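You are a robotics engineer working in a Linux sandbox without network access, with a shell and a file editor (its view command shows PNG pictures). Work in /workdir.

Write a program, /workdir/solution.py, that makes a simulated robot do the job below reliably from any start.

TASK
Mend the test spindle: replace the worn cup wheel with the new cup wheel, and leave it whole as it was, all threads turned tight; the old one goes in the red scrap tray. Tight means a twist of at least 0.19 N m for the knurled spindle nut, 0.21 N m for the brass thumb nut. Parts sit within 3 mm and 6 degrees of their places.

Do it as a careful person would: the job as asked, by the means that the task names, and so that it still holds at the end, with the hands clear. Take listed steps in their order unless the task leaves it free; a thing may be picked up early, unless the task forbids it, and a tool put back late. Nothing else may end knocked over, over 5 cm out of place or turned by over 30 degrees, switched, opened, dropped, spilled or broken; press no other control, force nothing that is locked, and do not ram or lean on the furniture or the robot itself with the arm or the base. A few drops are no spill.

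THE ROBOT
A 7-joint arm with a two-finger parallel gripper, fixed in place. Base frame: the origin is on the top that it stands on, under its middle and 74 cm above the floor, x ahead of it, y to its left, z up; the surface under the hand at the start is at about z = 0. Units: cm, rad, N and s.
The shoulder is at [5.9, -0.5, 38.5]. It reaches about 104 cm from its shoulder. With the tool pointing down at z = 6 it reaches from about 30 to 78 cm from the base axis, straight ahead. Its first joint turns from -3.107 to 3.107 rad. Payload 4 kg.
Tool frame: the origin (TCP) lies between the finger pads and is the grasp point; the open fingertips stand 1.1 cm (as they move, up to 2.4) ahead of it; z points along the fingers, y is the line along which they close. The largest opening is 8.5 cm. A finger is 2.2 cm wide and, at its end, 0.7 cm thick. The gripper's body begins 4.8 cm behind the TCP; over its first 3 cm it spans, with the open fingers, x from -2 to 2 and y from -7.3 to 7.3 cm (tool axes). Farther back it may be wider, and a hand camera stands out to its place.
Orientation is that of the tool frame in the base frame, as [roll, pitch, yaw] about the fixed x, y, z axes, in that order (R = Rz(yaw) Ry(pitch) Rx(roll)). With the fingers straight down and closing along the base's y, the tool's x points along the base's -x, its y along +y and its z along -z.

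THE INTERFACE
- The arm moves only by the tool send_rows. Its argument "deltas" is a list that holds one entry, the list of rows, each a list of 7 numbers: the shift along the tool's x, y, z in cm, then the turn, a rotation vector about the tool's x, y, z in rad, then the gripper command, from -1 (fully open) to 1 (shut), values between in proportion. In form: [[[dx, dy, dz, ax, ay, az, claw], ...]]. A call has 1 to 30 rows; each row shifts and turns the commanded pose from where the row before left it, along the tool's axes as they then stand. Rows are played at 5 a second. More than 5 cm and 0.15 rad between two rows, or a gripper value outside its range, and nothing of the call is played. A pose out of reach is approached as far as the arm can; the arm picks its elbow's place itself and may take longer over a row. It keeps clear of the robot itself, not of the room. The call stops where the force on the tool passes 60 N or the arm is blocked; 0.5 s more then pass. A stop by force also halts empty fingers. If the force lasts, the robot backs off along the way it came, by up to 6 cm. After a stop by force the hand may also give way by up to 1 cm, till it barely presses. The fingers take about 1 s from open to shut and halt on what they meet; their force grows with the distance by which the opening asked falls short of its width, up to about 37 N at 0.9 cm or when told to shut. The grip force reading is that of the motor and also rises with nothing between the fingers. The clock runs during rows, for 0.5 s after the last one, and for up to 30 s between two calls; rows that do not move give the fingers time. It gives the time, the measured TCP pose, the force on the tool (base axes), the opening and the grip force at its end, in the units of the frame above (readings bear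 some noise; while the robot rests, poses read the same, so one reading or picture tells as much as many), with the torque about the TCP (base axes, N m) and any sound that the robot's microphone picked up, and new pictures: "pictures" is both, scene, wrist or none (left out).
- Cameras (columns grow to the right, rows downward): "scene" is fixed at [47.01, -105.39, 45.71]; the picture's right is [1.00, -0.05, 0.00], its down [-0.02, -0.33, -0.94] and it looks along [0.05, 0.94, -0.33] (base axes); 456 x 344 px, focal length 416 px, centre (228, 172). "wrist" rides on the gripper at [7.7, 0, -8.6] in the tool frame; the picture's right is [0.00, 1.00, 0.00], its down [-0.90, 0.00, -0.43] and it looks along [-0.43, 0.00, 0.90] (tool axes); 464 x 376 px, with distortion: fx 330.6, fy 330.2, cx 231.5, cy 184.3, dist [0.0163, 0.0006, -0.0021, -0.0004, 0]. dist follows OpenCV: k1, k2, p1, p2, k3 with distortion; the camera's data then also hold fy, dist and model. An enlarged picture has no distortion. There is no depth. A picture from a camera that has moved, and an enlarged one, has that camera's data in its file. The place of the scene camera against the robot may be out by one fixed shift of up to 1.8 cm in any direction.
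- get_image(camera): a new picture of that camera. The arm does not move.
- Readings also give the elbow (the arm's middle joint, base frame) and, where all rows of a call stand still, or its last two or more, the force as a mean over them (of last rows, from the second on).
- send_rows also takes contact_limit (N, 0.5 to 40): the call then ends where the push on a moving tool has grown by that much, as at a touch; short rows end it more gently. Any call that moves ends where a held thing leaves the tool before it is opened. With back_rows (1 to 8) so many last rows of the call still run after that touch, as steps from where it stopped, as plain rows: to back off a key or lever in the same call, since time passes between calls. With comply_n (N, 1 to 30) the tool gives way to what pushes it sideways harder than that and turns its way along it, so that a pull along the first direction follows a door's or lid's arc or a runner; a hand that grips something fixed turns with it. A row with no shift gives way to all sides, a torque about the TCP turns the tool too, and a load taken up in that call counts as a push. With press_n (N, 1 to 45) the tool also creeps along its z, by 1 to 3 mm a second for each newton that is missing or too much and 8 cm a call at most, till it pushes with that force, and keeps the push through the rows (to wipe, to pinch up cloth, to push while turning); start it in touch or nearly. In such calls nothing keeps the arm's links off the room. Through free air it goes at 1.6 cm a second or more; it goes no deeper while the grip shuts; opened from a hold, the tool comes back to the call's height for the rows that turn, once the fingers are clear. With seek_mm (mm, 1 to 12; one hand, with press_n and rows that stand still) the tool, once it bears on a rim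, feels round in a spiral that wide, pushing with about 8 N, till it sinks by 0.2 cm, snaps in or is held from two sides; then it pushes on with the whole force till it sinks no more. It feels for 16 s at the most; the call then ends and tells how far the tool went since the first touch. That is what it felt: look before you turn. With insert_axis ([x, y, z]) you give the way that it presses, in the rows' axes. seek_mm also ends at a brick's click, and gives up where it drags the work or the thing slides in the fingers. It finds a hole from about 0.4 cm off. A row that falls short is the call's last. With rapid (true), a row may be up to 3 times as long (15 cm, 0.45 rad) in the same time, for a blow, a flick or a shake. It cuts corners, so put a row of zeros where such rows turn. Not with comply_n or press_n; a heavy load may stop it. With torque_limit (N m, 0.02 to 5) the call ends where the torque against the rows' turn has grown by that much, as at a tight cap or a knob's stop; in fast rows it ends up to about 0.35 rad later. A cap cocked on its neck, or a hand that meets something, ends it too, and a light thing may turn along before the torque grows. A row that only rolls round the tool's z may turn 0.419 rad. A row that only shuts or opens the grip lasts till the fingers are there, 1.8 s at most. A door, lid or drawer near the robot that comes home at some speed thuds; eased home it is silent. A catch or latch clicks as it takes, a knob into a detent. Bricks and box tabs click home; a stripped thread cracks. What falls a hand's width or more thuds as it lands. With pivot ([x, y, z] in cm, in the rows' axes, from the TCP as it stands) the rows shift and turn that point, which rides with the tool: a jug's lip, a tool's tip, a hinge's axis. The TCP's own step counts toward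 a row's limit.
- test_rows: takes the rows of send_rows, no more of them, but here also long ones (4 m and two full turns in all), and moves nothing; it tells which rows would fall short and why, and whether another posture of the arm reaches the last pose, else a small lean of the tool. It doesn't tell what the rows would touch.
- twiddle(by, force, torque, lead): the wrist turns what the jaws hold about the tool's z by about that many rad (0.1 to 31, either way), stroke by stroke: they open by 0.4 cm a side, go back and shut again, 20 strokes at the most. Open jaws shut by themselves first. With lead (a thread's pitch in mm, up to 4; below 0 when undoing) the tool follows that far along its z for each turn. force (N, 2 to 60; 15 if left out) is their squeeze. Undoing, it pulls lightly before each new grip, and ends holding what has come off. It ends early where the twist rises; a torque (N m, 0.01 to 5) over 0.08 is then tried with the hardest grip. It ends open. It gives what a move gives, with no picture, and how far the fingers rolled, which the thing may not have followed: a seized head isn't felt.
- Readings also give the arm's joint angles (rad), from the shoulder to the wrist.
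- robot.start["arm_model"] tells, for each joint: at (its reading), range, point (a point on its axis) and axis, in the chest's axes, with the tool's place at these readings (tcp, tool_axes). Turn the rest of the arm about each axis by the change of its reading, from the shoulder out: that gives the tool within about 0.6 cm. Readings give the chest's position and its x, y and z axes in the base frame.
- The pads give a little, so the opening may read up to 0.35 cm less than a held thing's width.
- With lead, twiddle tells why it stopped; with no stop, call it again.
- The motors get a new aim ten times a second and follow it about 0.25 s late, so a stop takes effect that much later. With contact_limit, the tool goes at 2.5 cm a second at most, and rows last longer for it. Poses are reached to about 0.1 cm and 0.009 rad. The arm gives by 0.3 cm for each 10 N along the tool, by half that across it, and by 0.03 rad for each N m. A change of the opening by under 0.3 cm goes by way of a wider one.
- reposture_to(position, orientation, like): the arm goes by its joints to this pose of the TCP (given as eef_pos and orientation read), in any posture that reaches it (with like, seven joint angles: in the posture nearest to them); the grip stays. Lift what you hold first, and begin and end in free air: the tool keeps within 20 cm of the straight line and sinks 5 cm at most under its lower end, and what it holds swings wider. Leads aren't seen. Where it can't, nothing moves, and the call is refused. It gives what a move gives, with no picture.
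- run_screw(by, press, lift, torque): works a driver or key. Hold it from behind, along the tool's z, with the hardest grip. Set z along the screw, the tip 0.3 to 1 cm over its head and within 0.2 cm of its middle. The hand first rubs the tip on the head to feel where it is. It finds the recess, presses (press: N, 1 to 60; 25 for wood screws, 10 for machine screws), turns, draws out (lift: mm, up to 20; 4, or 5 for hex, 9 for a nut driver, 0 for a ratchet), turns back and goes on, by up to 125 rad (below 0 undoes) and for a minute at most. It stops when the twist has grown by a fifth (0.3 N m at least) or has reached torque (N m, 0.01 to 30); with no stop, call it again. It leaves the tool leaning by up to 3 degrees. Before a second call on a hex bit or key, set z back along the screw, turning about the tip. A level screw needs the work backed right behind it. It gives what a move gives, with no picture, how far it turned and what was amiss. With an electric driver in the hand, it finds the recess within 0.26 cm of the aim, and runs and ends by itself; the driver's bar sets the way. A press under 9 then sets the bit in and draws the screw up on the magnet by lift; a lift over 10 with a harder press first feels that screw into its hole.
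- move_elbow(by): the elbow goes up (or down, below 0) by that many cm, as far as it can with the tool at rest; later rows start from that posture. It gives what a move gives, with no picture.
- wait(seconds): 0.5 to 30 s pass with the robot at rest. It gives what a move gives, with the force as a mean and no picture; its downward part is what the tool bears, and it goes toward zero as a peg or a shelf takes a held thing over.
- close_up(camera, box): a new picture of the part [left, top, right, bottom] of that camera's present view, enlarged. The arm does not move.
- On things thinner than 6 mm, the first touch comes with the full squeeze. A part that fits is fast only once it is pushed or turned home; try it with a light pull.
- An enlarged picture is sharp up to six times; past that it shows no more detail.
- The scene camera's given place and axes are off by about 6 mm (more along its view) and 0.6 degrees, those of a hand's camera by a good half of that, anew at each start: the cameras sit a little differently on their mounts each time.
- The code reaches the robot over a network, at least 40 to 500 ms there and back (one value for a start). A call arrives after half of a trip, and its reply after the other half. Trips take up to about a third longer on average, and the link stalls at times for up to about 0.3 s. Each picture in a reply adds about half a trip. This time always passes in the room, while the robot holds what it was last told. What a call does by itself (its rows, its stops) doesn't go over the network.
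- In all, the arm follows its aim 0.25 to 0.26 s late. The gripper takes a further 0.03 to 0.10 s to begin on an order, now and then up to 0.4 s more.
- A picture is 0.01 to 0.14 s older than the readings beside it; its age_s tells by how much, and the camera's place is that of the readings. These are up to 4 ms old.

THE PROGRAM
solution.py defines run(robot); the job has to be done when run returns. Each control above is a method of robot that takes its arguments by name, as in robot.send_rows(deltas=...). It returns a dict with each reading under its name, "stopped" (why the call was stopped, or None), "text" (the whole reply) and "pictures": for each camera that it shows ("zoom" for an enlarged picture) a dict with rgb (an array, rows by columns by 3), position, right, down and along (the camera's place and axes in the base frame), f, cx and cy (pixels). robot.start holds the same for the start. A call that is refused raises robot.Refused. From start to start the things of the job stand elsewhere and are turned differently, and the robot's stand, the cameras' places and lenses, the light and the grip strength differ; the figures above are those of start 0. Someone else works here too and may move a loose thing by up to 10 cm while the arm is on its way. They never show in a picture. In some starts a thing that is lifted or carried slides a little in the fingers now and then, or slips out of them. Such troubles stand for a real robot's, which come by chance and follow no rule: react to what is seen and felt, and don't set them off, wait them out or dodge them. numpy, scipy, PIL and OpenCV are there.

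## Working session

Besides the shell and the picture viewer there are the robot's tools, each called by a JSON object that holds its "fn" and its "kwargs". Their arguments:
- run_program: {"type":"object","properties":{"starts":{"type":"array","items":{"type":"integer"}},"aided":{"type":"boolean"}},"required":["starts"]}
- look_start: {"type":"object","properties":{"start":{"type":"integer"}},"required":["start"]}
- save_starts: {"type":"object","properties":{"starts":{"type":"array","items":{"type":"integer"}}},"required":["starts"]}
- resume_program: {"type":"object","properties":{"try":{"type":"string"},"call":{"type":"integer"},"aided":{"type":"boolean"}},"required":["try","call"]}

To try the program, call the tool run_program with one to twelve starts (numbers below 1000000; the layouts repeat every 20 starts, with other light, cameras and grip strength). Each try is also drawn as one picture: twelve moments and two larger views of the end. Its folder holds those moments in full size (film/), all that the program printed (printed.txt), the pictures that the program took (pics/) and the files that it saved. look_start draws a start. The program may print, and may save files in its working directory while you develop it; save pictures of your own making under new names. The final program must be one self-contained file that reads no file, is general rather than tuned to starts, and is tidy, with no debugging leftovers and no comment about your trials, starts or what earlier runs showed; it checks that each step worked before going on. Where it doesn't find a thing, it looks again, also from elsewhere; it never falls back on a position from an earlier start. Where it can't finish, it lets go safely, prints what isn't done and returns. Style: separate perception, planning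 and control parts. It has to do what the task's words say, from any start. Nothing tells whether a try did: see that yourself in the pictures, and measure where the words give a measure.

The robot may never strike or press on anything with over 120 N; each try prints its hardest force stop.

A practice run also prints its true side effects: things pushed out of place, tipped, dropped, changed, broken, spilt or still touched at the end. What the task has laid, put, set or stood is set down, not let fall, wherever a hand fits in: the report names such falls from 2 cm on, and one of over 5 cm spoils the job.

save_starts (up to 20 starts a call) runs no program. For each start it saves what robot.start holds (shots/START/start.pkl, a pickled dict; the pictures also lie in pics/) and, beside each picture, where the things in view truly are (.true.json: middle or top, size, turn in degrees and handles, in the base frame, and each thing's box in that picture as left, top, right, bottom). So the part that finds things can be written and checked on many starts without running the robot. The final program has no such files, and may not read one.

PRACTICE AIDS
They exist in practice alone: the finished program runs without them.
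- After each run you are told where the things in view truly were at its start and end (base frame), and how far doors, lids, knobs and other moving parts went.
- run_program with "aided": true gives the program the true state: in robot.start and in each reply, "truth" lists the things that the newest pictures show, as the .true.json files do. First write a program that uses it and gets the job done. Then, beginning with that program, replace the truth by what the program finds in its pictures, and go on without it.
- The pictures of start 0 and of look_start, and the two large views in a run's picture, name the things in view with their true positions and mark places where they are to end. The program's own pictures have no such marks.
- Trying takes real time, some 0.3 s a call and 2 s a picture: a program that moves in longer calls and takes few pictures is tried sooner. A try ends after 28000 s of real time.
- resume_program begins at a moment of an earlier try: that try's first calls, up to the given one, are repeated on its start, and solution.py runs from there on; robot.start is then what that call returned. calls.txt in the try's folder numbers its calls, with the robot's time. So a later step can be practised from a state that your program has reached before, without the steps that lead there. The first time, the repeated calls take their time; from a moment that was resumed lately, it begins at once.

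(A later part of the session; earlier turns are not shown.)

{"fn": "run_program", "kwargs": {"starts": [71,72,73,74,75,76,77,78,79,80,81,82]}}

```text
start 71: the program ran to its end; ended at 1074 s after 492 calls; force stops 0; side effects: none; picture: runs/043_start71/film.png
truly, at the start (base frame, cm): new cup wheel middle [81.4, 18.4, 2.0], turned 81.0 degrees; wheel flange middle [53.0, 21.9, 8.5], turned 180.0 degrees; wheel hood middle [53.0, 20.4, 10.5], turned 180.0 degrees; knurled spindle nut middle [53.0, 21.9, 10.9], turned 180.0 degrees; brass thumb nut middle [44.8, 21.9, 13.9], turned 180.0 degrees; worn cup wheel middle [53.0, 21.9, 8.0], turned 180.0 degrees; scrap top [17.0, 20.4, 0.4], turned 180.0 degrees
truly, at the end (base frame, cm): new cup wheel middle [53.0, 21.9, 8.0], turned -173.0 degrees; wheel flange middle [53.0, 21.9, 8.5], turned 133.0 degrees; wheel hood middle [53.0, 20.4, 10.5], turned 180.0 degrees; knurled spindle nut middle [53.0, 21.9, 10.9], turned 121.0 degrees; brass thumb nut middle [44.8, 21.9, 13.9], turned 122.0 degrees; worn cup wheel middle [19.4, 20.6, 2.4], turned -29.0 degrees; scrap top [17.0, 20.4, 0.4], turned 180.0 degrees; spindle leaflet middle [48.9, -10.7, 13.3], turned -179.0 degrees
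Done: the new cup wheel is fitted, both nuts are tight, and the worn wheel lies in the scrap tray.

start 72: the program ran to its end; ended at 1065 s after 474 calls; force stops 0; side effects: none; picture: runs/043_start72/film.png
truly, at the start (base frame, cm): new cup wheel middle [19.8, 24.9, 2.0], turned 101.0 degrees; wheel flange middle [42.0, 23.1, 8.5], turned 0.0 degrees; wheel hood middle [42.0, 24.6, 10.5], turned 0.0 degrees; knurled spindle nut middle [42.0, 23.1, 10.9], turned 0.0 degrees; brass thumb nut middle [50.2, 23.1, 13.9], turned 0.0 degrees; worn cup wheel middle [42.0, 23.1, 8.0], turned 0.0 degrees; scrap top [78.0, 24.6, 0.4], turned 0.0 degrees; welded test plate middle [68.0, 2.1, 0.7], turned 4.0 degrees
truly, at the end (base frame, cm): new cup wheel middle [42.0, 23.1, 8.0], turned -48.0 degrees; wheel hood middle [42.0, 24.7, 10.5], turned 0.0 degrees; knurled spindle nut middle [42.0, 23.1, 10.9], turned 114.0 degrees; brass thumb nut middle [50.2, 23.1, 13.9], turned -41.0 degrees; worn cup wheel middle [76.8, 24.6, 2.4], turned -30.0 degrees; scrap top [78.0, 24.6, 0.4], turned 0.0 degrees; spindle leaflet middle [36.3, 56.8, 13.3], turned 3.0 degrees
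Done: the new cup wheel is fitted, both nuts are tight, and the worn wheel lies in the scrap tray.

start 73: the program ran to its end; ended at 1098 s after 502 calls; force stops 0; side effects: none; picture: runs/043_start73/film.png
truly, at the start (base frame, cm): new cup wheel middle [86.4, -18.1, 2.0], turned -45.0 degrees; wheel hood middle [48.0, -24.6, 10.5], turned 180.0 degrees; brass thumb nut middle [39.8, -23.1, 13.9], turned 180.0 degrees; worn cup wheel middle [48.0, -23.1, 8.0], turned 180.0 degrees; scrap top [12.0, -24.6, 0.4], turned 180.0 degrees; spindle leaflet middle [39.3, -49.2, 13.3], turned -180.0 degrees; red scrap tray middle [12.0, -24.6, 1.5], turned 180.0 degrees
truly, at the end (base frame, cm): new cup wheel middle [48.0, -23.1, 8.0], turned 81.0 degrees; wheel hood middle [48.0, -24.6, 10.5], turned -180.0 degrees; brass thumb nut middle [39.8, -23.1, 13.9], turned 34.0 degrees; worn cup wheel middle [12.1, -25.1, 2.4], turned 45.0 degrees; scrap top [12.0, -24.6, 0.4], turned 180.0 degrees; spindle leaflet middle [39.3, -49.2, 13.3], turned -180.0 degrees
Trying again: the new cup wheel slipped out of the fingers.
Done: the new cup wheel is fitted, both nuts are tight, and the worn wheel lies in the scrap tray.

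start 74: the program ran to its end; ended at 1031 s after 462 calls; force stops 0; side effects: none; picture: runs/043_start74/film.png
truly, at the start (base frame, cm): new cup wheel middle [36.4, -5.5, 2.0], turned -43.0 degrees; wheel hood middle [47.6, 11.8, 10.5], turned 45.0 degrees; knurled spindle nut middle [48.7, 10.7, 10.9], turned 45.0 degrees; brass thumb nut middle [54.5, 16.5, 13.9], turned 45.0 degrees; worn cup wheel middle [48.7, 10.7, 8.0], turned 45.0 degrees; scrap top [73.1, 37.2, 0.4], turned 45.0 degrees; spindle leaflet middle [32.7, 27.3, 13.3], turned 37.0 degrees
truly, at the end (base frame, cm): new cup wheel middle [48.8, 10.6, 8.0], turned -4.0 degrees; wheel hood middle [47.7, 11.8, 10.5], turned 45.0 degrees; knurled spindle nut middle [48.7, 10.7, 10.9], turned -10.0 degrees; brass thumb nut middle [54.5, 16.5, 13.9], turned -122.0 degrees; worn cup wheel middle [72.1, 36.6, 2.4], turned 105.0 degrees; scrap top [73.1, 37.2, 0.4], turned 45.0 degrees; spindle leaflet middle [32.7, 27.3, 13.3], turned 37.0 degrees
Done: the new cup wheel is fitted, both nuts are tight, and the worn wheel lies in the scrap tray.

start 75: the program ran to its end; ended at 134 s after 54 calls; force stops 0; side effects: none; picture: runs/043_start75/film.png
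truly, at the start (base frame, cm): new cup wheel middle [74.4, 20.3, 2.0], turned -51.0 degrees; wheel hood middle [48.0, 25.4, 10.5], turned 180.0 degrees; knurled spindle nut middle [48.0, 26.9, 10.9], turned 180.0 degrees; brass thumb nut middle [39.8, 26.9, 13.9], turned 180.0 degrees; worn cup wheel middle [48.0, 26.9, 8.0], turned 180.0 degrees; scrap top [12.0, 25.4, 0.4], turned 180.0 degrees; spindle leaflet middle [39.0, -1.3, 13.3], turned 175.0 degrees
truly, at the end (base frame, cm): new cup wheel middle [74.4, 20.3, 2.0], turned -51.0 degrees; wheel hood middle [48.0, 25.4, 10.5], turned 180.0 degrees; knurled spindle nut middle [48.0, 26.9, 10.9], turned 180.0 degrees; brass thumb nut middle [39.8, 26.9, 13.9], turned 180.0 degrees; worn cup wheel middle [48.0, 26.9, 8.0], turned 180.0 degrees; scrap top [12.0, 25.4, 0.4], turned 180.0 degrees; spindle leaflet middle [39.0, -1.3, 13.3], turned 175.0 degrees
Stopped: the new cup wheel is nowhere to be seen. Not done: find the new cup wheel; take off the brass thumb nut; take off the wheel hood; take off the knurled spindle nut; take off the wheel flange; lay the worn cup wheel in the scrap tray; fit the new cup wheel; fit the wheel flange; fit the knurled spindle nut; fit the wheel hood; fit the brass thumb nut; check the work and clear the hand.

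start 76: the program ran to its end; ended at 1079 s after 510 calls; force stops 0; side effects: none; picture: runs/043_start76/film.png
truly, at the start (base frame, cm): new cup wheel middle [71.8, -34.5, 2.0], turned -171.0 degrees; wheel flange middle [48.0, -23.1, 8.5], turned 180.0 degrees; wheel hood middle [48.0, -24.6, 10.5], turned 180.0 degrees; brass thumb nut middle [39.8, -23.1, 13.9], turned 180.0 degrees; worn cup wheel middle [48.0, -23.1, 8.0], turned 180.0 degrees; scrap top [12.0, -24.6, 0.4], turned 180.0 degrees
truly, at the end (base frame, cm): new cup wheel middle [48.1, -23.1, 8.0], turned 99.0 degrees; wheel hood middle [48.0, -24.7, 10.5], turned 180.0 degrees; brass thumb nut middle [39.8, -23.1, 13.9], turned 46.0 degrees; worn cup wheel middle [12.0, -24.9, 2.4], turned 45.0 degrees; scrap top [12.0, -24.6, 0.4], turned 180.0 degrees; spindle leaflet middle [41.9, -48.2, 13.3], turned 170.0 degrees
Trying again: a move ended early (stopped in row 12: the force on the tool changed by as much as was asked).
Done: the new cup wheel is fitted, both nuts are tight, and the worn wheel lies in the scrap tray.

start 77: the program ran to its end; ended at 1166 s after 496 calls; force stops 0; side effects: none; picture: runs/043_start77/film.png
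truly, at the start (base frame, cm): new cup wheel middle [13.6, 28.1, 2.0], turned 34.0 degrees; wheel flange middle [39.0, -6.3, 8.5], turned -45.0 degrees; wheel hood middle [40.0, -5.2, 10.5], turned -45.0 degrees; knurled spindle nut middle [39.0, -6.3, 10.9], turned -45.0 degrees; brass thumb nut middle [44.8, -12.1, 13.9], turned -45.0 degrees; worn cup wheel middle [39.0, -6.3, 8.0], turned -45.0 degrees; scrap top [65.5, -30.7, 0.4], turned -45.0 degrees; spindle leaflet middle [63.5, 9.9, 13.3], turned -60.0 degrees
truly, at the end (base frame, cm): new cup wheel middle [39.0, -6.3, 8.0], turned -30.0 degrees; wheel flange middle [38.9, -6.3, 8.5], turned -46.0 degrees; wheel hood middle [40.1, -5.2, 10.5], turned -45.0 degrees; knurled spindle nut middle [39.0, -6.3, 10.9], turned -110.0 degrees; brass thumb nut middle [44.8, -12.1, 13.9], turned -167.0 degrees; worn cup wheel middle [65.4, -30.6, 2.4], turned 0.0 degrees; spindle leaflet middle [63.5, 9.9, 13.3], turned -60.0 degrees
Trying again: the new cup wheel slipped out of the fingers.
Done: the new cup wheel is fitted, both nuts are tight, and the worn wheel lies in the scrap tray.

start 78: the program ran to its end; ended at 1107 s after 483 calls; force stops 0; side effects: none; picture: runs/043_start78/film.png
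truly, at the start (base frame, cm): new cup wheel middle [31.3, 20.4, 2.0], turned 80.0 degrees; wheel flange middle [46.0, -13.4, 8.5], turned -45.0 degrees; wheel hood middle [47.1, -12.3, 10.5], turned -45.0 degrees; knurled spindle nut middle [46.0, -13.4, 10.9], turned -45.0 degrees; brass thumb nut middle [51.8, -19.2, 13.9], turned -45.0 degrees; worn cup wheel middle [46.0, -13.4, 8.0], turned -45.0 degrees; scrap top [72.5, -37.8, 0.4], turned -45.0 degrees; welded test plate middle [49.6, -46.6, 0.7], turned -41.0 degrees; red scrap tray middle [72.5, -37.8, 1.5], turned -45.0 degrees
truly, at the end (base frame, cm): new cup wheel middle [46.1, -13.4, 8.0], turned 108.0 degrees; wheel flange middle [46.0, -13.3, 8.5], turned -76.0 degrees; wheel hood middle [47.1, -12.2, 10.5], turned -45.0 degrees; knurled spindle nut middle [46.0, -13.4, 10.9], turned -133.0 degrees; brass thumb nut middle [51.8, -19.2, 13.9], turned -104.0 degrees; worn cup wheel middle [71.6, -36.8, 2.4], turned -90.0 degrees; spindle leaflet middle [68.5, 6.3, 13.3], turned -52.0 degrees
Trying again: the brass thumb nut slipped out of the fingers.
Done: the new cup wheel is fitted, both nuts are tight, and the worn wheel lies in the scrap tray.

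start 79: the program ran to its end; ended at 1037 s after 470 calls; force stops 0; side effects: none; picture: runs/043_start79/film.png
truly, at the start (base frame, cm): new cup wheel middle [73.5, -25.9, 2.0], turned -94.0 degrees; wheel hood middle [48.0, -24.6, 10.5], turned 180.0 degrees; brass thumb nut middle [39.8, -23.1, 13.9], turned 180.0 degrees; worn cup wheel middle [48.0, -23.1, 8.0], turned 180.0 degrees; scrap top [12.0, -24.6, 0.4], turned 180.0 degrees; red scrap tray middle [12.0, -24.6, 1.5], turned 180.0 degrees
truly, at the end (base frame, cm): new cup wheel middle [48.0, -23.1, 8.0], turned -19.0 degrees; wheel hood middle [48.1, -24.6, 10.5], turned 180.0 degrees; brass thumb nut middle [39.8, -23.1, 13.9], turned 36.0 degrees; worn cup wheel middle [12.2, -24.8, 2.4], turned 47.0 degrees; scrap top [12.0, -24.6, 0.4], turned 180.0 degrees; spindle leaflet middle [56.1, -52.7, 13.3], turned 168.0 degrees
Done: the new cup wheel is fitted, both nuts are tight, and the worn wheel lies in the scrap tray.

start 80: the program ran to its end; ended at 1006 s after 470 calls; force stops 0; side effects: none; picture: runs/043_start80/film.png
truly, at the start (base frame, cm): new cup wheel middle [37.1, 10.9, 2.0], turned -85.0 degrees; wheel flange middle [46.0, -13.4, 8.5], turned -45.0 degrees; wheel hood middle [47.1, -12.3, 10.5], turned -45.0 degrees; knurled spindle nut middle [46.0, -13.4, 10.9], turned -45.0 degrees; brass thumb nut middle [51.8, -19.2, 13.9], turned -45.0 degrees; worn cup wheel middle [46.0, -13.4, 8.0], turned -45.0 degrees; scrap top [72.5, -37.8, 0.4], turned -45.0 degrees; welded test plate middle [49.6, -46.6, 0.7], turned -41.0 degrees
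truly, at the end (base frame, cm): new cup wheel middle [46.0, -13.4, 8.0], turned -23.0 degrees; wheel hood middle [47.1, -12.3, 10.5], turned -45.0 degrees; knurled spindle nut middle [46.0, -13.4, 10.9], turned -78.0 degrees; brass thumb nut middle [51.8, -19.2, 13.9], turned 150.0 degrees; worn cup wheel middle [71.7, -37.0, 2.4], turned -106.0 degrees; scrap top [72.5, -37.8, 0.4], turned -45.0 degrees; spindle leaflet middle [60.5, 15.7, 13.3], turned -45.0 degrees
Done: the new cup wheel is fitted, both nuts are tight, and the worn wheel lies in the scrap tray.

start 81: the program ran to its end; ended at 1165 s after 541 calls; force stops 0; side effects: none; picture: runs/043_start81/film.png
truly, at the start (base frame, cm): new cup wheel middle [73.6, -25.6, 2.0], turned 79.0 degrees; wheel hood middle [48.0, -24.6, 10.5], turned 180.0 degrees; knurled spindle nut middle [48.0, -23.1, 10.9], turned 180.0 degrees; brass thumb nut middle [39.8, -23.1, 13.9], turned 180.0 degrees; worn cup wheel middle [48.0, -23.1, 8.0], turned 180.0 degrees; scrap top [12.0, -24.6, 0.4], turned 180.0 degrees
truly, at the end (base frame, cm): new cup wheel middle [48.0, -23.0, 8.0], turned -12.0 degrees; wheel hood middle [48.1, -24.6, 10.5], turned 180.0 degrees; knurled spindle nut middle [48.0, -23.1, 10.9], turned -99.0 degrees; brass thumb nut middle [39.8, -23.1, 13.9], turned -137.0 degrees; worn cup wheel middle [12.1, -25.1, 2.4], turned 45.0 degrees; scrap top [12.0, -24.6, 0.4], turned 180.0 degrees; spindle leaflet middle [53.5, -49.3, 13.3], turned 176.0 degrees
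Trying again: the brass thumb nut slipped out of the fingers.
Trying again: a move ended early (stopped in row 12: the force on the tool changed by as much as was asked).
Trying again: the wheel hood slipped out of the fingers.
Done: the new cup wheel is fitted, both nuts are tight, and the worn wheel lies in the scrap tray.

start 82: the program ran to its end; ended at 1131 s after 505 calls; force stops 0; side effects: none; picture: runs/043_start82/film.png
truly, at the start (base frame, cm): new cup wheel middle [75.2, 31.2, 2.0], turned -159.0 degrees; wheel flange middle [48.0, 26.9, 8.5], turned 180.0 degrees; wheel hood middle [48.0, 25.4, 10.5], turned 180.0 degrees; knurled spindle nut middle [48.0, 26.9, 10.9], turned 180.0 degrees; brass thumb nut middle [39.8, 26.9, 13.9], turned 180.0 degrees; worn cup wheel middle [48.0, 26.9, 8.0], turned 180.0 degrees; scrap top [12.0, 25.4, 0.4], turned 180.0 degrees
truly, at the end (base frame, cm): new cup wheel middle [48.0, 26.9, 8.0], turned -98.0 degrees; wheel flange middle [48.0, 27.0, 8.5], turned -48.0 degrees; wheel hood middle [48.0, 25.4, 10.5], turned 180.0 degrees; knurled spindle nut middle [48.0, 26.9, 10.9], turned 115.0 degrees; brass thumb nut middle [39.8, 26.9, 13.9], turned 93.0 degrees; worn cup wheel middle [14.3, 27.7, 2.4], turned -46.0 degrees; scrap top [12.0, 25.4, 0.4], turned 180.0 degrees; spindle leaflet middle [57.2, -3.3, 13.3], turned -163.0 degrees
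Trying again: a move ended early (stopped in row 19: the force on the tool changed by as much as was asked).
Trying again: the wheel hood is not where it was seen.
Done: the new cup wheel is fitted, both nuts are tight, and the worn wheel lies in the scrap tray.
```

View /workdir/runs/043_start75/film.png

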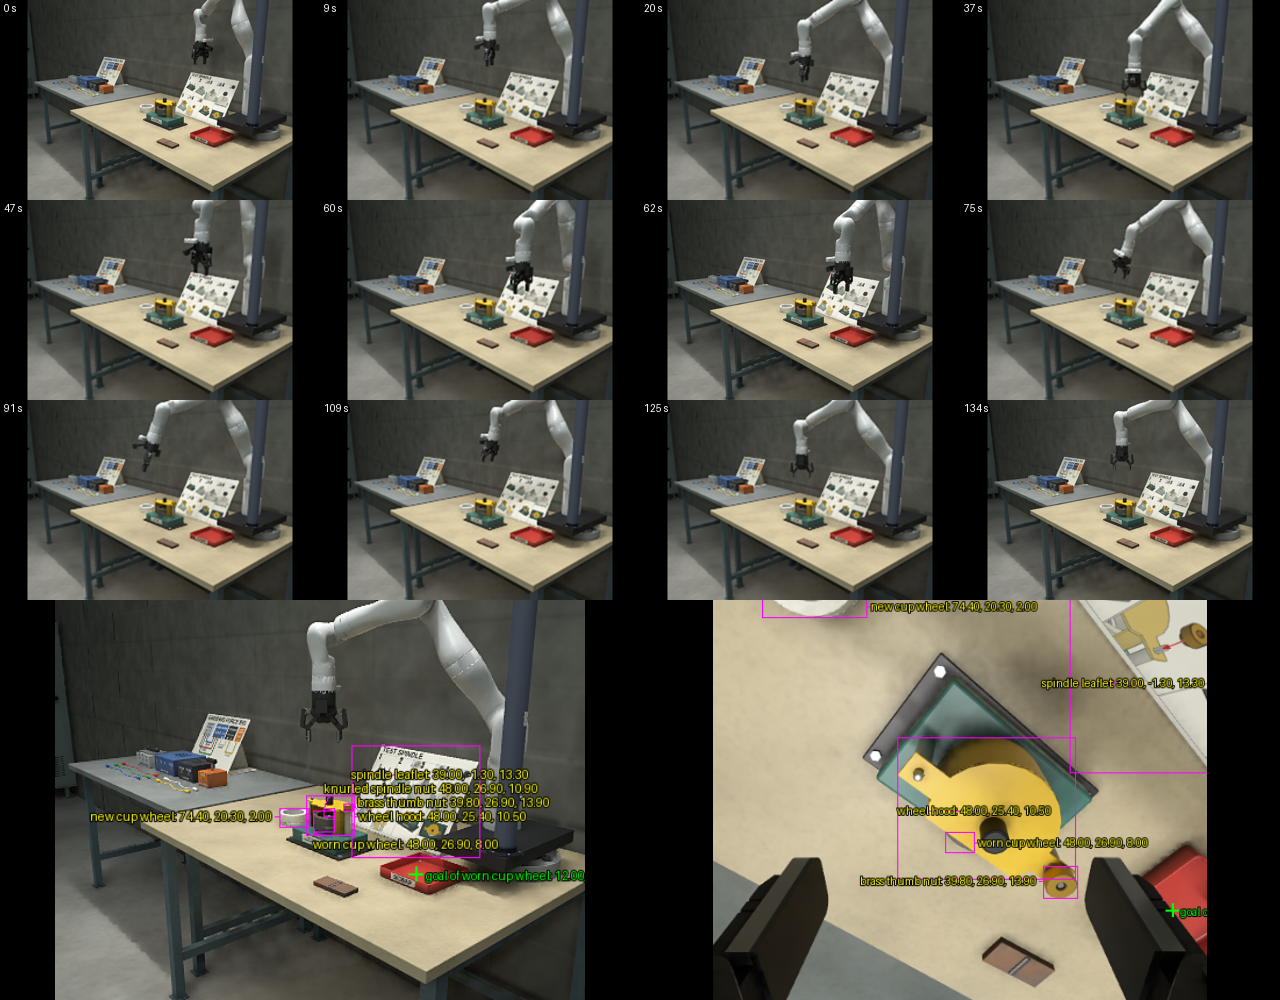

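```bash
cd /workdir && ls src runs/043_start75/pics | head -80; cat runs/043_start75/calls.txt | cut -c1-200 | head -70; wc -l src/*
```

```text
runs/043_start75/pics:
000_scene.json
000_scene.png
000_wrist.json
000_wrist.png
001_scene.json
001_scene.png
004_wrist.json
004_wrist.png
005_wrist.json
005_wrist.png
008_wrist.json
008_wrist.png
010_wrist.json
010_wrist.png
013_wrist.json
013_wrist.png
016_zoom.json
016_zoom.png
018_zoom.json
018_zoom.png
021_zoom.json
021_zoom.png
023_wrist.json
023_wrist.png
024_scene.json
024_scene.png
027_wrist.json
027_wrist.png
029_zoom.json
029_zoom.png
032_zoom.json
032_zoom.png
035_zoom.json
035_zoom.png
036_scene.json
036_scene.png
039_wrist.json
039_wrist.png
041_zoom.json
041_zoom.png
044_zoom.json
044_zoom.png
047_zoom.json
047_zoom.png
050_wrist.json
050_wrist.png
052_wrist.json
052_wrist.png
055_wrist.json
055_wrist.png
057_wrist.json
057_wrist.png
060_wrist.json
060_wrist.png
062_zoom.json
062_zoom.png
066_zoom.json
066_zoom.png
069_zoom.json
069_zoom.png

src:
00_head.py
10_shapes.py
15_parts.py
20_view.py
25_eyes.py
30_plan.py
40_arm.py
50_hand.py
60_job.py
1 0.2 s get_image
2 9.1 s reposture_to
3 9.4 s get_image
4 9.9 s get_image
5 15.1 s send_rows
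6 15.3 s get_image
7 19.8 s send_rows
8 20.1 s get_image
9 24.5 s send_rows
10 24.8 s get_image
11 27.7 s send_rows
12 28.0 s close_up
13 32.3 s send_rows
14 32.6 s close_up
15 36.8 s send_rows
16 37.1 s close_up
17 41.4 s send_rows
18 41.6 s get_image
19 42.1 s get_image
20 47.4 s send_rows
21 47.7 s get_image
22 50.1 s send_rows
23 50.4 s close_up
24 54.2 s send_rows
25 54.5 s close_up
26 60.2 s send_rows
27 60.5 s close_up
28 61.5 s get_image
29 68.1 s send_rows
30 68.4 s get_image
31 70.6 s send_rows
32 70.9 s close_up
33 74.6 s send_rows
34 74.9 s close_up
35 80.7 s send_rows
36 81.0 s close_up
37 91.1 s send_rows
38 91.3 s get_image
39 95.3 s send_rows
40 95.6 s get_image
41 100.4 s send_rows
42 100.7 s get_image
43 105.0 s send_rows
44 105.3 s get_image
45 109.4 s send_rows
46 109.7 s get_image
47 112.1 s send_rows
48 112.3 s close_up
49 116.9 s send_rows
50 119.2 s send_rows
51 119.5 s close_up
52 125.3 s send_rows
53 125.5 s close_up
54 133.7 s send_rows
  221 src/00_head.py
  112 src/10_shapes.py
   92 src/15_parts.py
  241 src/20_view.py
  195 src/25_eyes.py
  316 src/30_plan.py
  116 src/40_arm.py
  355 src/50_hand.py
  141 src/60_job.py
 1789 total
```

```bash
cd /workdir && cat src/00_head.py src/10_shapes.py src/15_parts.py
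```

```text
"""Change the cup wheel of the test spindle.

The spindle is stripped (brass nut, hood, knurled nut, flange, worn wheel), the
worn wheel is laid in the scrap tray, and all is built up again round the new
wheel. Units: cm, rad, N and N m. The file has four parts: geometry,
perception, planning and control; the job itself comes last.
"""
from collections import namedtuple
from contextlib import suppress
from functools import cached_property, partial
from itertools import chain, islice

import cv2
import numpy as np
from scipy.ndimage import maximum_filter1d
from scipy.optimize import least_squares
from scipy.spatial import KDTree
from scipy.spatial.transform import Rotation


class Failure(Exception):
    """A step that could not be done."""


# =============================================================================
# Geometry: poses and the shapes of the parts
# =============================================================================

UP = np.array([0.0, 0.0, 1.0])


def turn(rotvec):
    return Rotation.from_rotvec(rotvec).as_matrix()


def rotvec_of(rot):
    return Rotation.from_matrix(rot).as_rotvec()


def wrap(angle):
    return (angle + np.pi) % (2 * np.pi) - np.pi


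def unit(heading):
    return np.array([np.cos(heading), np.sin(heading), 0.0])


def at(point, z):
    return np.array([point[0], point[1], z], float)


def flat_distance(a, b):
    return float(np.hypot(a[0] - b[0], a[1] - b[1]))


def swing(a, b):
    """The least rotation that takes direction a to direction b."""
    axis = np.cross(a, b)
    size = np.linalg.norm(axis)
    if size < 1e-9:
        return np.eye(3) if a @ b > 0 else turn([np.pi, 0, 0])
    return turn(axis / size * np.arctan2(size, a @ b))


def pointing_down(heading, lean=0.0):
    """Tool axes with x along the heading; a lean tips the fingers that way."""
    x = unit(heading)
    return np.c_[x, np.cross(-UP, x), -UP] @ turn([0, lean, 0])


class Pose:
    """A rigid placement: position p and rotation matrix rot."""

    def __init__(self, p, rot=None):
        self.p = np.array(p, float)
        self.rot = np.eye(3) if rot is None else np.array(rot, float)

    def __mul__(self, other):
        return Pose(self.apply(other.p), self.rot @ other.rot)

    def apply(self, points):
        return np.asarray(points, float) @ self.rot.T + self.p

    def inverse(self):
        return Pose(-self.rot.T @ self.p, self.rot.T)

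    def shifted(self, by):
        return Pose(self.p + by, self.rot)

    def at_height(self, z):
        return Pose(at(self.p, z), self.rot)

    def nudged(self, step):
        """Shifted by step[:3] and turned by step[3:], both in its own axes."""
        return self * Pose(step[:3], turn(step[3:]))

    def turned(self, rot, pivot):
        """Turned about a point; both are given in the outer frame."""
        return Pose(pivot + rot @ (self.p - pivot), rot @ self.rot)

    def spun(self, angle):
        """Turned about its own z."""
        return Pose(self.p, self.rot @ turn(UP * angle))

    @property
    def axis(self):
        return self.rot[:, 2]

    @property
    def tilt(self):
        return float(np.arccos(np.clip(self.rot[2, 2], -1, 1)))

    @property
    def heading(self):
        return float(np.arctan2(self.rot[1, 0], self.rot[0, 0]))


def ring(radius, z, count, centre=(0.0, 0.0), arc=(0.0, 2 * np.pi)):
    """Points and tangents along a level circle or arc."""
    a = arc[0] + (np.arange(count) + 0.5) / count * (arc[1] - arc[0])
    points = np.c_[centre[0] + radius * np.cos(a), centre[1] + radius * np.sin(a), np.full(count, z)]
    return points, np.c_[-np.sin(a), np.cos(a), np.zeros(count)]


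def segment(a, b, count):
    """Points and tangents along a straight edge."""
    a, b = np.array(a, float), np.array(b, float)
    share = (np.arange(count)[:, None] + 0.5) / count
    return a + share * (b - a), np.tile((b - a) / np.linalg.norm(b - a), (count, 1))


def flanks(radius, z0, z1, eye):
    """The two lines along which an eye sees an upright cylinder end."""
    away, bearing = np.hypot(eye[0], eye[1]), np.arctan2(eye[1], eye[0])
    count = min(int(8 * (z1 - z0) / radius * away / np.linalg.norm(eye)) + 1, 10)
    feet = [radius * unit(bearing + side * np.arccos(radius / away)) for side in (-1, 1) if radius < away]
    return [segment(at(foot, z0), at(foot, z1), count) for foot in feet]


def lattice(xs, ys, zs):
    return np.stack(np.meshgrid(xs, ys, zs), axis=-1).reshape(-1, 3).astype(float)


class Shape:
    """A solid with its origin in the middle of its foot; skin holds points on its surface."""

    radius, height, skin = 0.0, 0.0, None
    repeat = 0.0  # the turn about its axis after which it looks the same
    steepest = np.pi  # the greatest tilt at which it is looked for

    def curves(self, eye):
        raise NotImplementedError

    def contains(self, points):
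        raise NotImplementedError

    @property
    def middle(self):
        return UP * self.height / 2

    @cached_property
    def tree(self):
        return KDTree(self.skin)

    def attitudes(self, tipped, grain=0.7):
        """Axes that it may lie with, level or else tipped about its x, in steps of some grain cm at its rim."""
        step = grain / (min(self.radius, 4.0) if tipped else self.radius)
        tilts = np.linspace(0, np.pi, 2 * round(np.pi / 2 / step) + 1)
        tilts = np.r_[tilts[1:-1], -tilts[1:-1] if self.repeat else []] if tipped else tilts[[0, -1]]
        return [turn(UP * heading) @ turn([tilt, 0, 0]) for tilt in tilts[abs(tilts) <= self.steepest]
                for heading in np.linspace(0, 2 * np.pi if tipped else self.repeat, endpoint=False,
                                           num=int(max(self.repeat, 2 * np.pi * np.sin(tilt)) / step) + 1)]

    def hides(self, points, eye):
        sight = eye - points
        sight /= np.linalg.norm(sight, axis=1, keepdims=True)
        span = np.hypot(2 * self.radius, self.height)
        start = np.maximum(((self.middle - points) * sight).sum(axis=1) - span / 2, 0)
        steps = start + np.geomspace(0.12, span, 24)[:, None]
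        return self.contains(points + steps[..., None] * sight).any(axis=0)

    def edges(self, eye):
        """Points and tangents of the edges that an eye at this place sees."""
        points, tangents = (np.vstack(c) for c in zip(*self.curves(eye)))
        seen = ~self.hides(points, eye)
        return points[seen], tangents[seen]

    def lowest(self, pose):
        return float(pose.apply(self.skin)[:, 2].min())

    def resting(self, point, rot):
        """The pose with these axes whose middle is over the point and whose lowest edge is level with it."""
        pose = Pose(point - rot @ self.middle, rot)
        return pose.shifted(UP * (point[2] - self.lowest(pose)))


class Turned(Shape):
    """A solid of revolution, given by its section as (radius, height) corners."""

    GRAIN = 0.01

    def __init__(self, section, marks=()):
        self.section = np.array(section, float)
        self.radius, self.height = self.section.max(axis=0)
        self.rings = [ring(r, z, int(16 + 40 * r / self.radius)) for r, z in [*section, *marks] if r > 0]
        outline = np.vstack([np.linspace(a, b, int(np.linalg.norm(b - a) / 0.8) + 1, endpoint=False)
                             for a, b in zip(self.section, np.roll(self.section, -1, axis=0))])
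        self.skin = np.vstack([ring(r, z, int(9 * r) + 4)[0] for r, z in outline])
        corners = np.round(self.section / self.GRAIN).astype(np.int32) + [0, 4]
        filled = cv2.fillPoly(np.zeros(corners.max(axis=0)[::-1] + 5, np.uint8), [corners], 1)
        self.filled = cv2.erode(filled, np.ones((5, 5), np.uint8)).astype(bool)

    def curves(self, eye):
        walls = [(r, z0, z1) for (r, z0), (r1, z1) in zip(self.section, self.section[1:]) if r == r1 > 0 and z1 > z0]
        return self.rings + [line for wall in walls for line in flanks(*wall, eye)]

    def contains(self, points):
        row = np.clip(points[..., 2] / self.GRAIN + 4.5, 0, self.filled.shape[0] - 1)
        column = np.minimum(np.hypot(points[..., 0], points[..., 1]) / self.GRAIN + 0.5, self.filled.shape[1] - 1)
        return self.filled[row.astype(int), column.astype(int)]


class Hood(Shape):
    """The guard: a cut disc with two holed tabs along x, a skirt and a knob."""

    DISC, FLAT, TOP, PLATE = 6.1, -3.05, 7.7, 0.3
    TAB_END, TAB_SIDE, HOLE, HOLE_AT = 9.5, 1.3, 0.5, 8.2
    radius, height, repeat = 9.6, 10.3, 2 * np.pi

    def __init__(self):
        r, top, side, end = self.DISC, self.TOP, self.TAB_SIDE, self.TAB_END
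        self.knob = Turned([(0, top), (1.2, top), (1.2, 10.05), (0.95, 10.3), (0, 10.3)])
        root, cut = np.arcsin(side / r), np.arcsin(self.FLAT / r)
        corner = r * np.cos(cut)
        self.outline = [ring(r, top, 44, arc=(root, np.pi - root)), ring(r, top, 5, arc=(cut, -root)),
                        ring(r, top, 5, arc=(np.pi + root, np.pi - cut)), ring(r, 0.0, 24, arc=(cut, np.pi - cut))]
        for way in (-1, 1):
            self.outline.append(segment((way * corner, self.FLAT, 0), (way * corner, self.FLAT, top), 8))
            for z in (top, top - self.PLATE):
                self.outline += [segment((0, self.FLAT, z), (way * corner, self.FLAT, z), 12),
                                 ring(self.HOLE, z, 16, centre=(way * self.HOLE_AT, 0)),
                                 segment((way * end, -side, z), (way * end, side, z), 8),
                                 segment((way * r, -side, z), (way * end, -side, z), 10),
                                 segment((way * r, side, z), (way * end, side, z), 10)]
        plate = lattice(np.linspace(-end, end, 21), np.linspace(self.FLAT, r, 12), [top])
        skirt = [ring(r, z, 28, arc=(cut, np.pi - cut))[0] for z in np.linspace(0, top, 8)]
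        self.skin = np.vstack([plate[self.covers(*plate.T[:2], 0.1)], *skirt, self.knob.skin])

    def curves(self, eye):
        return self.outline + flanks(self.DISC, 0, self.TOP, eye) + self.knob.curves(eye)

    def covers(self, x, y, margin=0.0):
        disc = (np.hypot(x, y) < self.DISC + margin) & (y > self.FLAT - margin)
        return disc | (abs(x) < self.TAB_END + margin) & (abs(y) < self.TAB_SIDE + margin)

    def contains(self, points):
        x, y, z = np.moveaxis(points, -1, 0)
        plate = self.covers(x, y, -0.03) & (z > self.TOP - self.PLATE)
        body = (np.hypot(x, y) < self.DISC - 0.03) & (y > self.FLAT + 0.02) & (z > 0)
        return (plate | body) & (z < self.TOP) | self.knob.contains(points)


class Tray(Shape):
    """A square tray with thin walls."""

    INNER, FLOOR = 8.2, 0.4
    radius, height, repeat, steepest = 8.5, 3.0, np.pi / 2, 0.0

    def __init__(self):
        self.outline = [segment(at(half * unit(a) - 7 * unit(a + np.pi / 2), z),
                                at(half * unit(a) + 7 * unit(a + np.pi / 2), z), 20)
                        for a in np.arange(4) * np.pi / 2
                        for half, z in ((self.radius, self.height), (self.radius, 0), (self.INNER, self.FLOOR))]
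        walls = lattice(*[np.linspace(-self.radius, self.radius, 24)] * 2, np.linspace(0, self.height, 3))
        self.skin = walls[abs(walls).max(axis=1) > self.INNER]

    def curves(self, eye):
        return self.outline

    def contains(self, points):
        out, z = abs(points[..., :2]).max(axis=-1), points[..., 2]
        return (out < self.radius - 0.02) & (z > 0) & (z < np.where(out > self.INNER + 0.02, self.height, self.FLOOR))


class Fixture(Shape):
    """The spindle's body: a block on a foot plate, with the shaft between two posts."""

    SHAFT_TOP, STUD_TOP, TOP = 11.65, 14.65, 5.0
    radius, height = 12.0, TOP

    def __init__(self):
        pins = [ring(radius, z, 8, centre=(x, 0))[0] for radius, x, top in
                ((0.6, 0, self.SHAFT_TOP), (0.9, -Hood.HOLE_AT, self.STUD_TOP), (0.9, Hood.HOLE_AT, self.STUD_TOP))
                for z in np.linspace(self.TOP, top, 12)]
        self.skin = np.vstack([lattice(np.linspace(-10, 10, 26), np.linspace(-6.5, 6.5, 17), [self.TOP]), *pins,
                               lattice(np.linspace(-12.5, 12.5, 28), np.linspace(-7.3, 7.3, 17), [0.8]),
                               ring(2.0, self.TOP + 1, 16)[0]])

    def contains(self, points):
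        return (abs(points) < [9.9, 6.4, self.TOP - 0.3]).all(axis=-1)


class Stand(Shape):
    """The plate that the arm is bolted to, in the base frame; it juts out over the bench."""

    NEAR, FAR, UNDER, TOP = (-9.0, -12.5), (12.0, 22.0), 7.0, 10.0
    skin = lattice(*np.linspace(NEAR, FAR, 40).T, [TOP])

    def clearance(self, points):
        return np.linalg.norm(points[..., :2] - np.clip(points[..., :2], self.NEAR, self.FAR), axis=-1)

    def contains(self, points):
        return (self.clearance(points) == 0) & (points[..., 2] > self.UNDER)

    def hides(self, points, eye):
        shares = [(z - points[:, 2:]) / (eye[2] - points[:, 2:]) for z in (self.UNDER, self.TOP)]
        return np.any([(self.clearance(points + share * (eye - points)) < 0.3) & (share[:, 0] > 0)
                       for share in shares], axis=0)


STAND_SHAPE = Stand()
FIXTURE_SHAPE = Fixture()
HOOD_SHAPE = Hood()
TRAY_SHAPE = Tray()
BRASS_SHAPE = Turned([(0.45, 0), (0.9, 0), (0.9, 0.55), (1.4, 0.55), (1.4, 1.79), (1.34, 1.85), (0.51, 1.85),
                      (0.45, 1.79)])
KNURLED_SHAPE = Turned([(0.65, 0), (1.15, 0), (1.15, 0.56), (1.8, 0.56), (1.8, 2.09), (1.74, 2.15), (0.71, 2.15),
                        (0.65, 2.09)])
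FLANGE_SHAPE = Turned([(0.66, 0), (2.06, 0), (2.1, 0.54), (2.04, 0.6), (1.3, 0.6), (1.3, 2.54), (1.24, 2.6),
                       (0.72, 2.6), (0.66, 2.54)])
WHEEL_SHAPE = Turned([(0.67, 0), (5, 0), (5, 3.94), (4.94, 4), (3.88, 4), (3.84, 3.94), (3.84, 1.2), (0.67, 1.2)],
                     marks=[(3.13, 1.2)])


class Thing:
    """Something that can be recognised; pose is where it was last seen or felt."""

    perches = (0.0,)  # the heights at which it is looked for
    leeway = (0.5, 0.5, 0, 0, 0, 0.1)  # by how much a rough sighting may be out, along and about x, y and z

    def __init__(self, name, shape, tint=None, pose=None):
        self.name, self.shape, self.tint, self.pose = name, shape, tint, pose
        self.lost = False

    @property
    def middle(self):
        return self.pose.apply(self.shape.middle)


Pinch = namedtuple("Pinch", "out height width leans")
Thread = namedtuple("Thread", "pitch length twist")


class Part(Thing):
    """A part of the spindle.

    seat is the place of its foot in the spindle's frame, and pin_top the height
    of its foot as it meets the pin that it slips over. pinches tells where the
    fingers can take it, and how far from its axis they may lean there.
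    """

    perches = (0.0, 5.0, 11.0)
    leeway = (0.5, 0.5, 0.5, 0.2, 0.2, 0.2)

    def __init__(self, name, shape, tint, seat, pin_top, pinches, thread=None):
        super().__init__(name, shape, tint)
        self.seat, self.pin_top, self.pinches, self.thread = Pose(seat), pin_top, pinches, thread
        self.pinch = pinches[0]

    @property
    def opening(self):
        return self.pinch.width + 1.5

    @property
    def headroom(self):
        """How high it is carried over other things; held by a thin wall, it may droop."""
        return 1.6 if self.pinch.width > 1 else 4.0


class Station:
    """The things of the job. The spindle's frame has x toward the brass nut and y toward its back."""

    def __init__(self):
        shaft, stud, rim = Fixture.SHAFT_TOP, Fixture.STUD_TOP, [Pinch(4.35, 2.6, 1.36, (0, 0.8))]
        self.fixture = Thing("spindle", FIXTURE_SHAPE)
        self.tray = Thing("scrap tray", TRAY_SHAPE, "red")
        self.worn = Part("worn cup wheel", WHEEL_SHAPE, "grey or blue", (0, 0, 6.0), shaft, rim)
        self.new = Part("new cup wheel", WHEEL_SHAPE, "grey or blue", (0, 0, 6.0), shaft, rim)
        self.flange = Part("wheel flange", FLANGE_SHAPE, "grey", (0, 0, 7.2), shaft,
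                           [Pinch(0, 1.8, 2.6, (0, 1.6)), Pinch(0, 0.3, 4.2, (1.2, 4))])
        self.knurled = Part("knurled spindle nut", KNURLED_SHAPE, "black", (0, 0, 9.8), shaft,
                            [Pinch(0, 1.4, 3.55, (0, 4))], Thread(0.175, 1.1, 0.19))
        self.hood = Part("wheel hood", HOOD_SHAPE, "yellow", (0, 0, 5.3), stud - Hood.TOP + Hood.PLATE,
                         [Pinch(0, 9.0, 2.4, (0, 1.15)), Pinch(5.9, 1.0, 0.55, (2.5, 4))])
        self.brass = Part("brass thumb nut", BRASS_SHAPE, "yellow or glaring", (Hood.HOLE_AT, 0, 13.0), stud,
                          [Pinch(0, 1.3, 2.78, (0, 4))], Thread(0.125, 0.8, 0.21))
        self.things = [Thing("robot's stand", STAND_SHAPE, pose=Pose(np.zeros(3))), self.fixture, self.tray,
                       self.worn, self.new, self.flange, self.knurled, self.hood, self.brass]

    @property
    def frame(self):
        return self.fixture.pose

    def seat(self, part):
        return self.frame * part.seat

    def others(self, thing):
        return [other for other in self.things if other is not thing and other.pose is not None]

    def over_seat(self, part):
        return flat_distance(part.pose.p, self.seat(part).p) < 1.3 and part.pose.tilt < 0.3

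    def on_pin(self, part):
        return self.over_seat(part) and part.pose.p[2] < part.pin_top

    def seated(self, part):
        off = self.seat(part).inverse() * part.pose
        top = UP * part.pinch.height
        square = not part.shape.repeat or abs(off.heading) < 0.1
        return np.linalg.norm(off.apply(top) - top) < 0.3 and off.tilt < 0.1 and square

    def in_tray(self, part):
        off = self.tray.pose.inverse() * part.pose
        return abs(off.apply(part.shape.middle)[:2]).max() < 4 and off.apply(part.shape.skin)[:, 2].max() < 5.4
```

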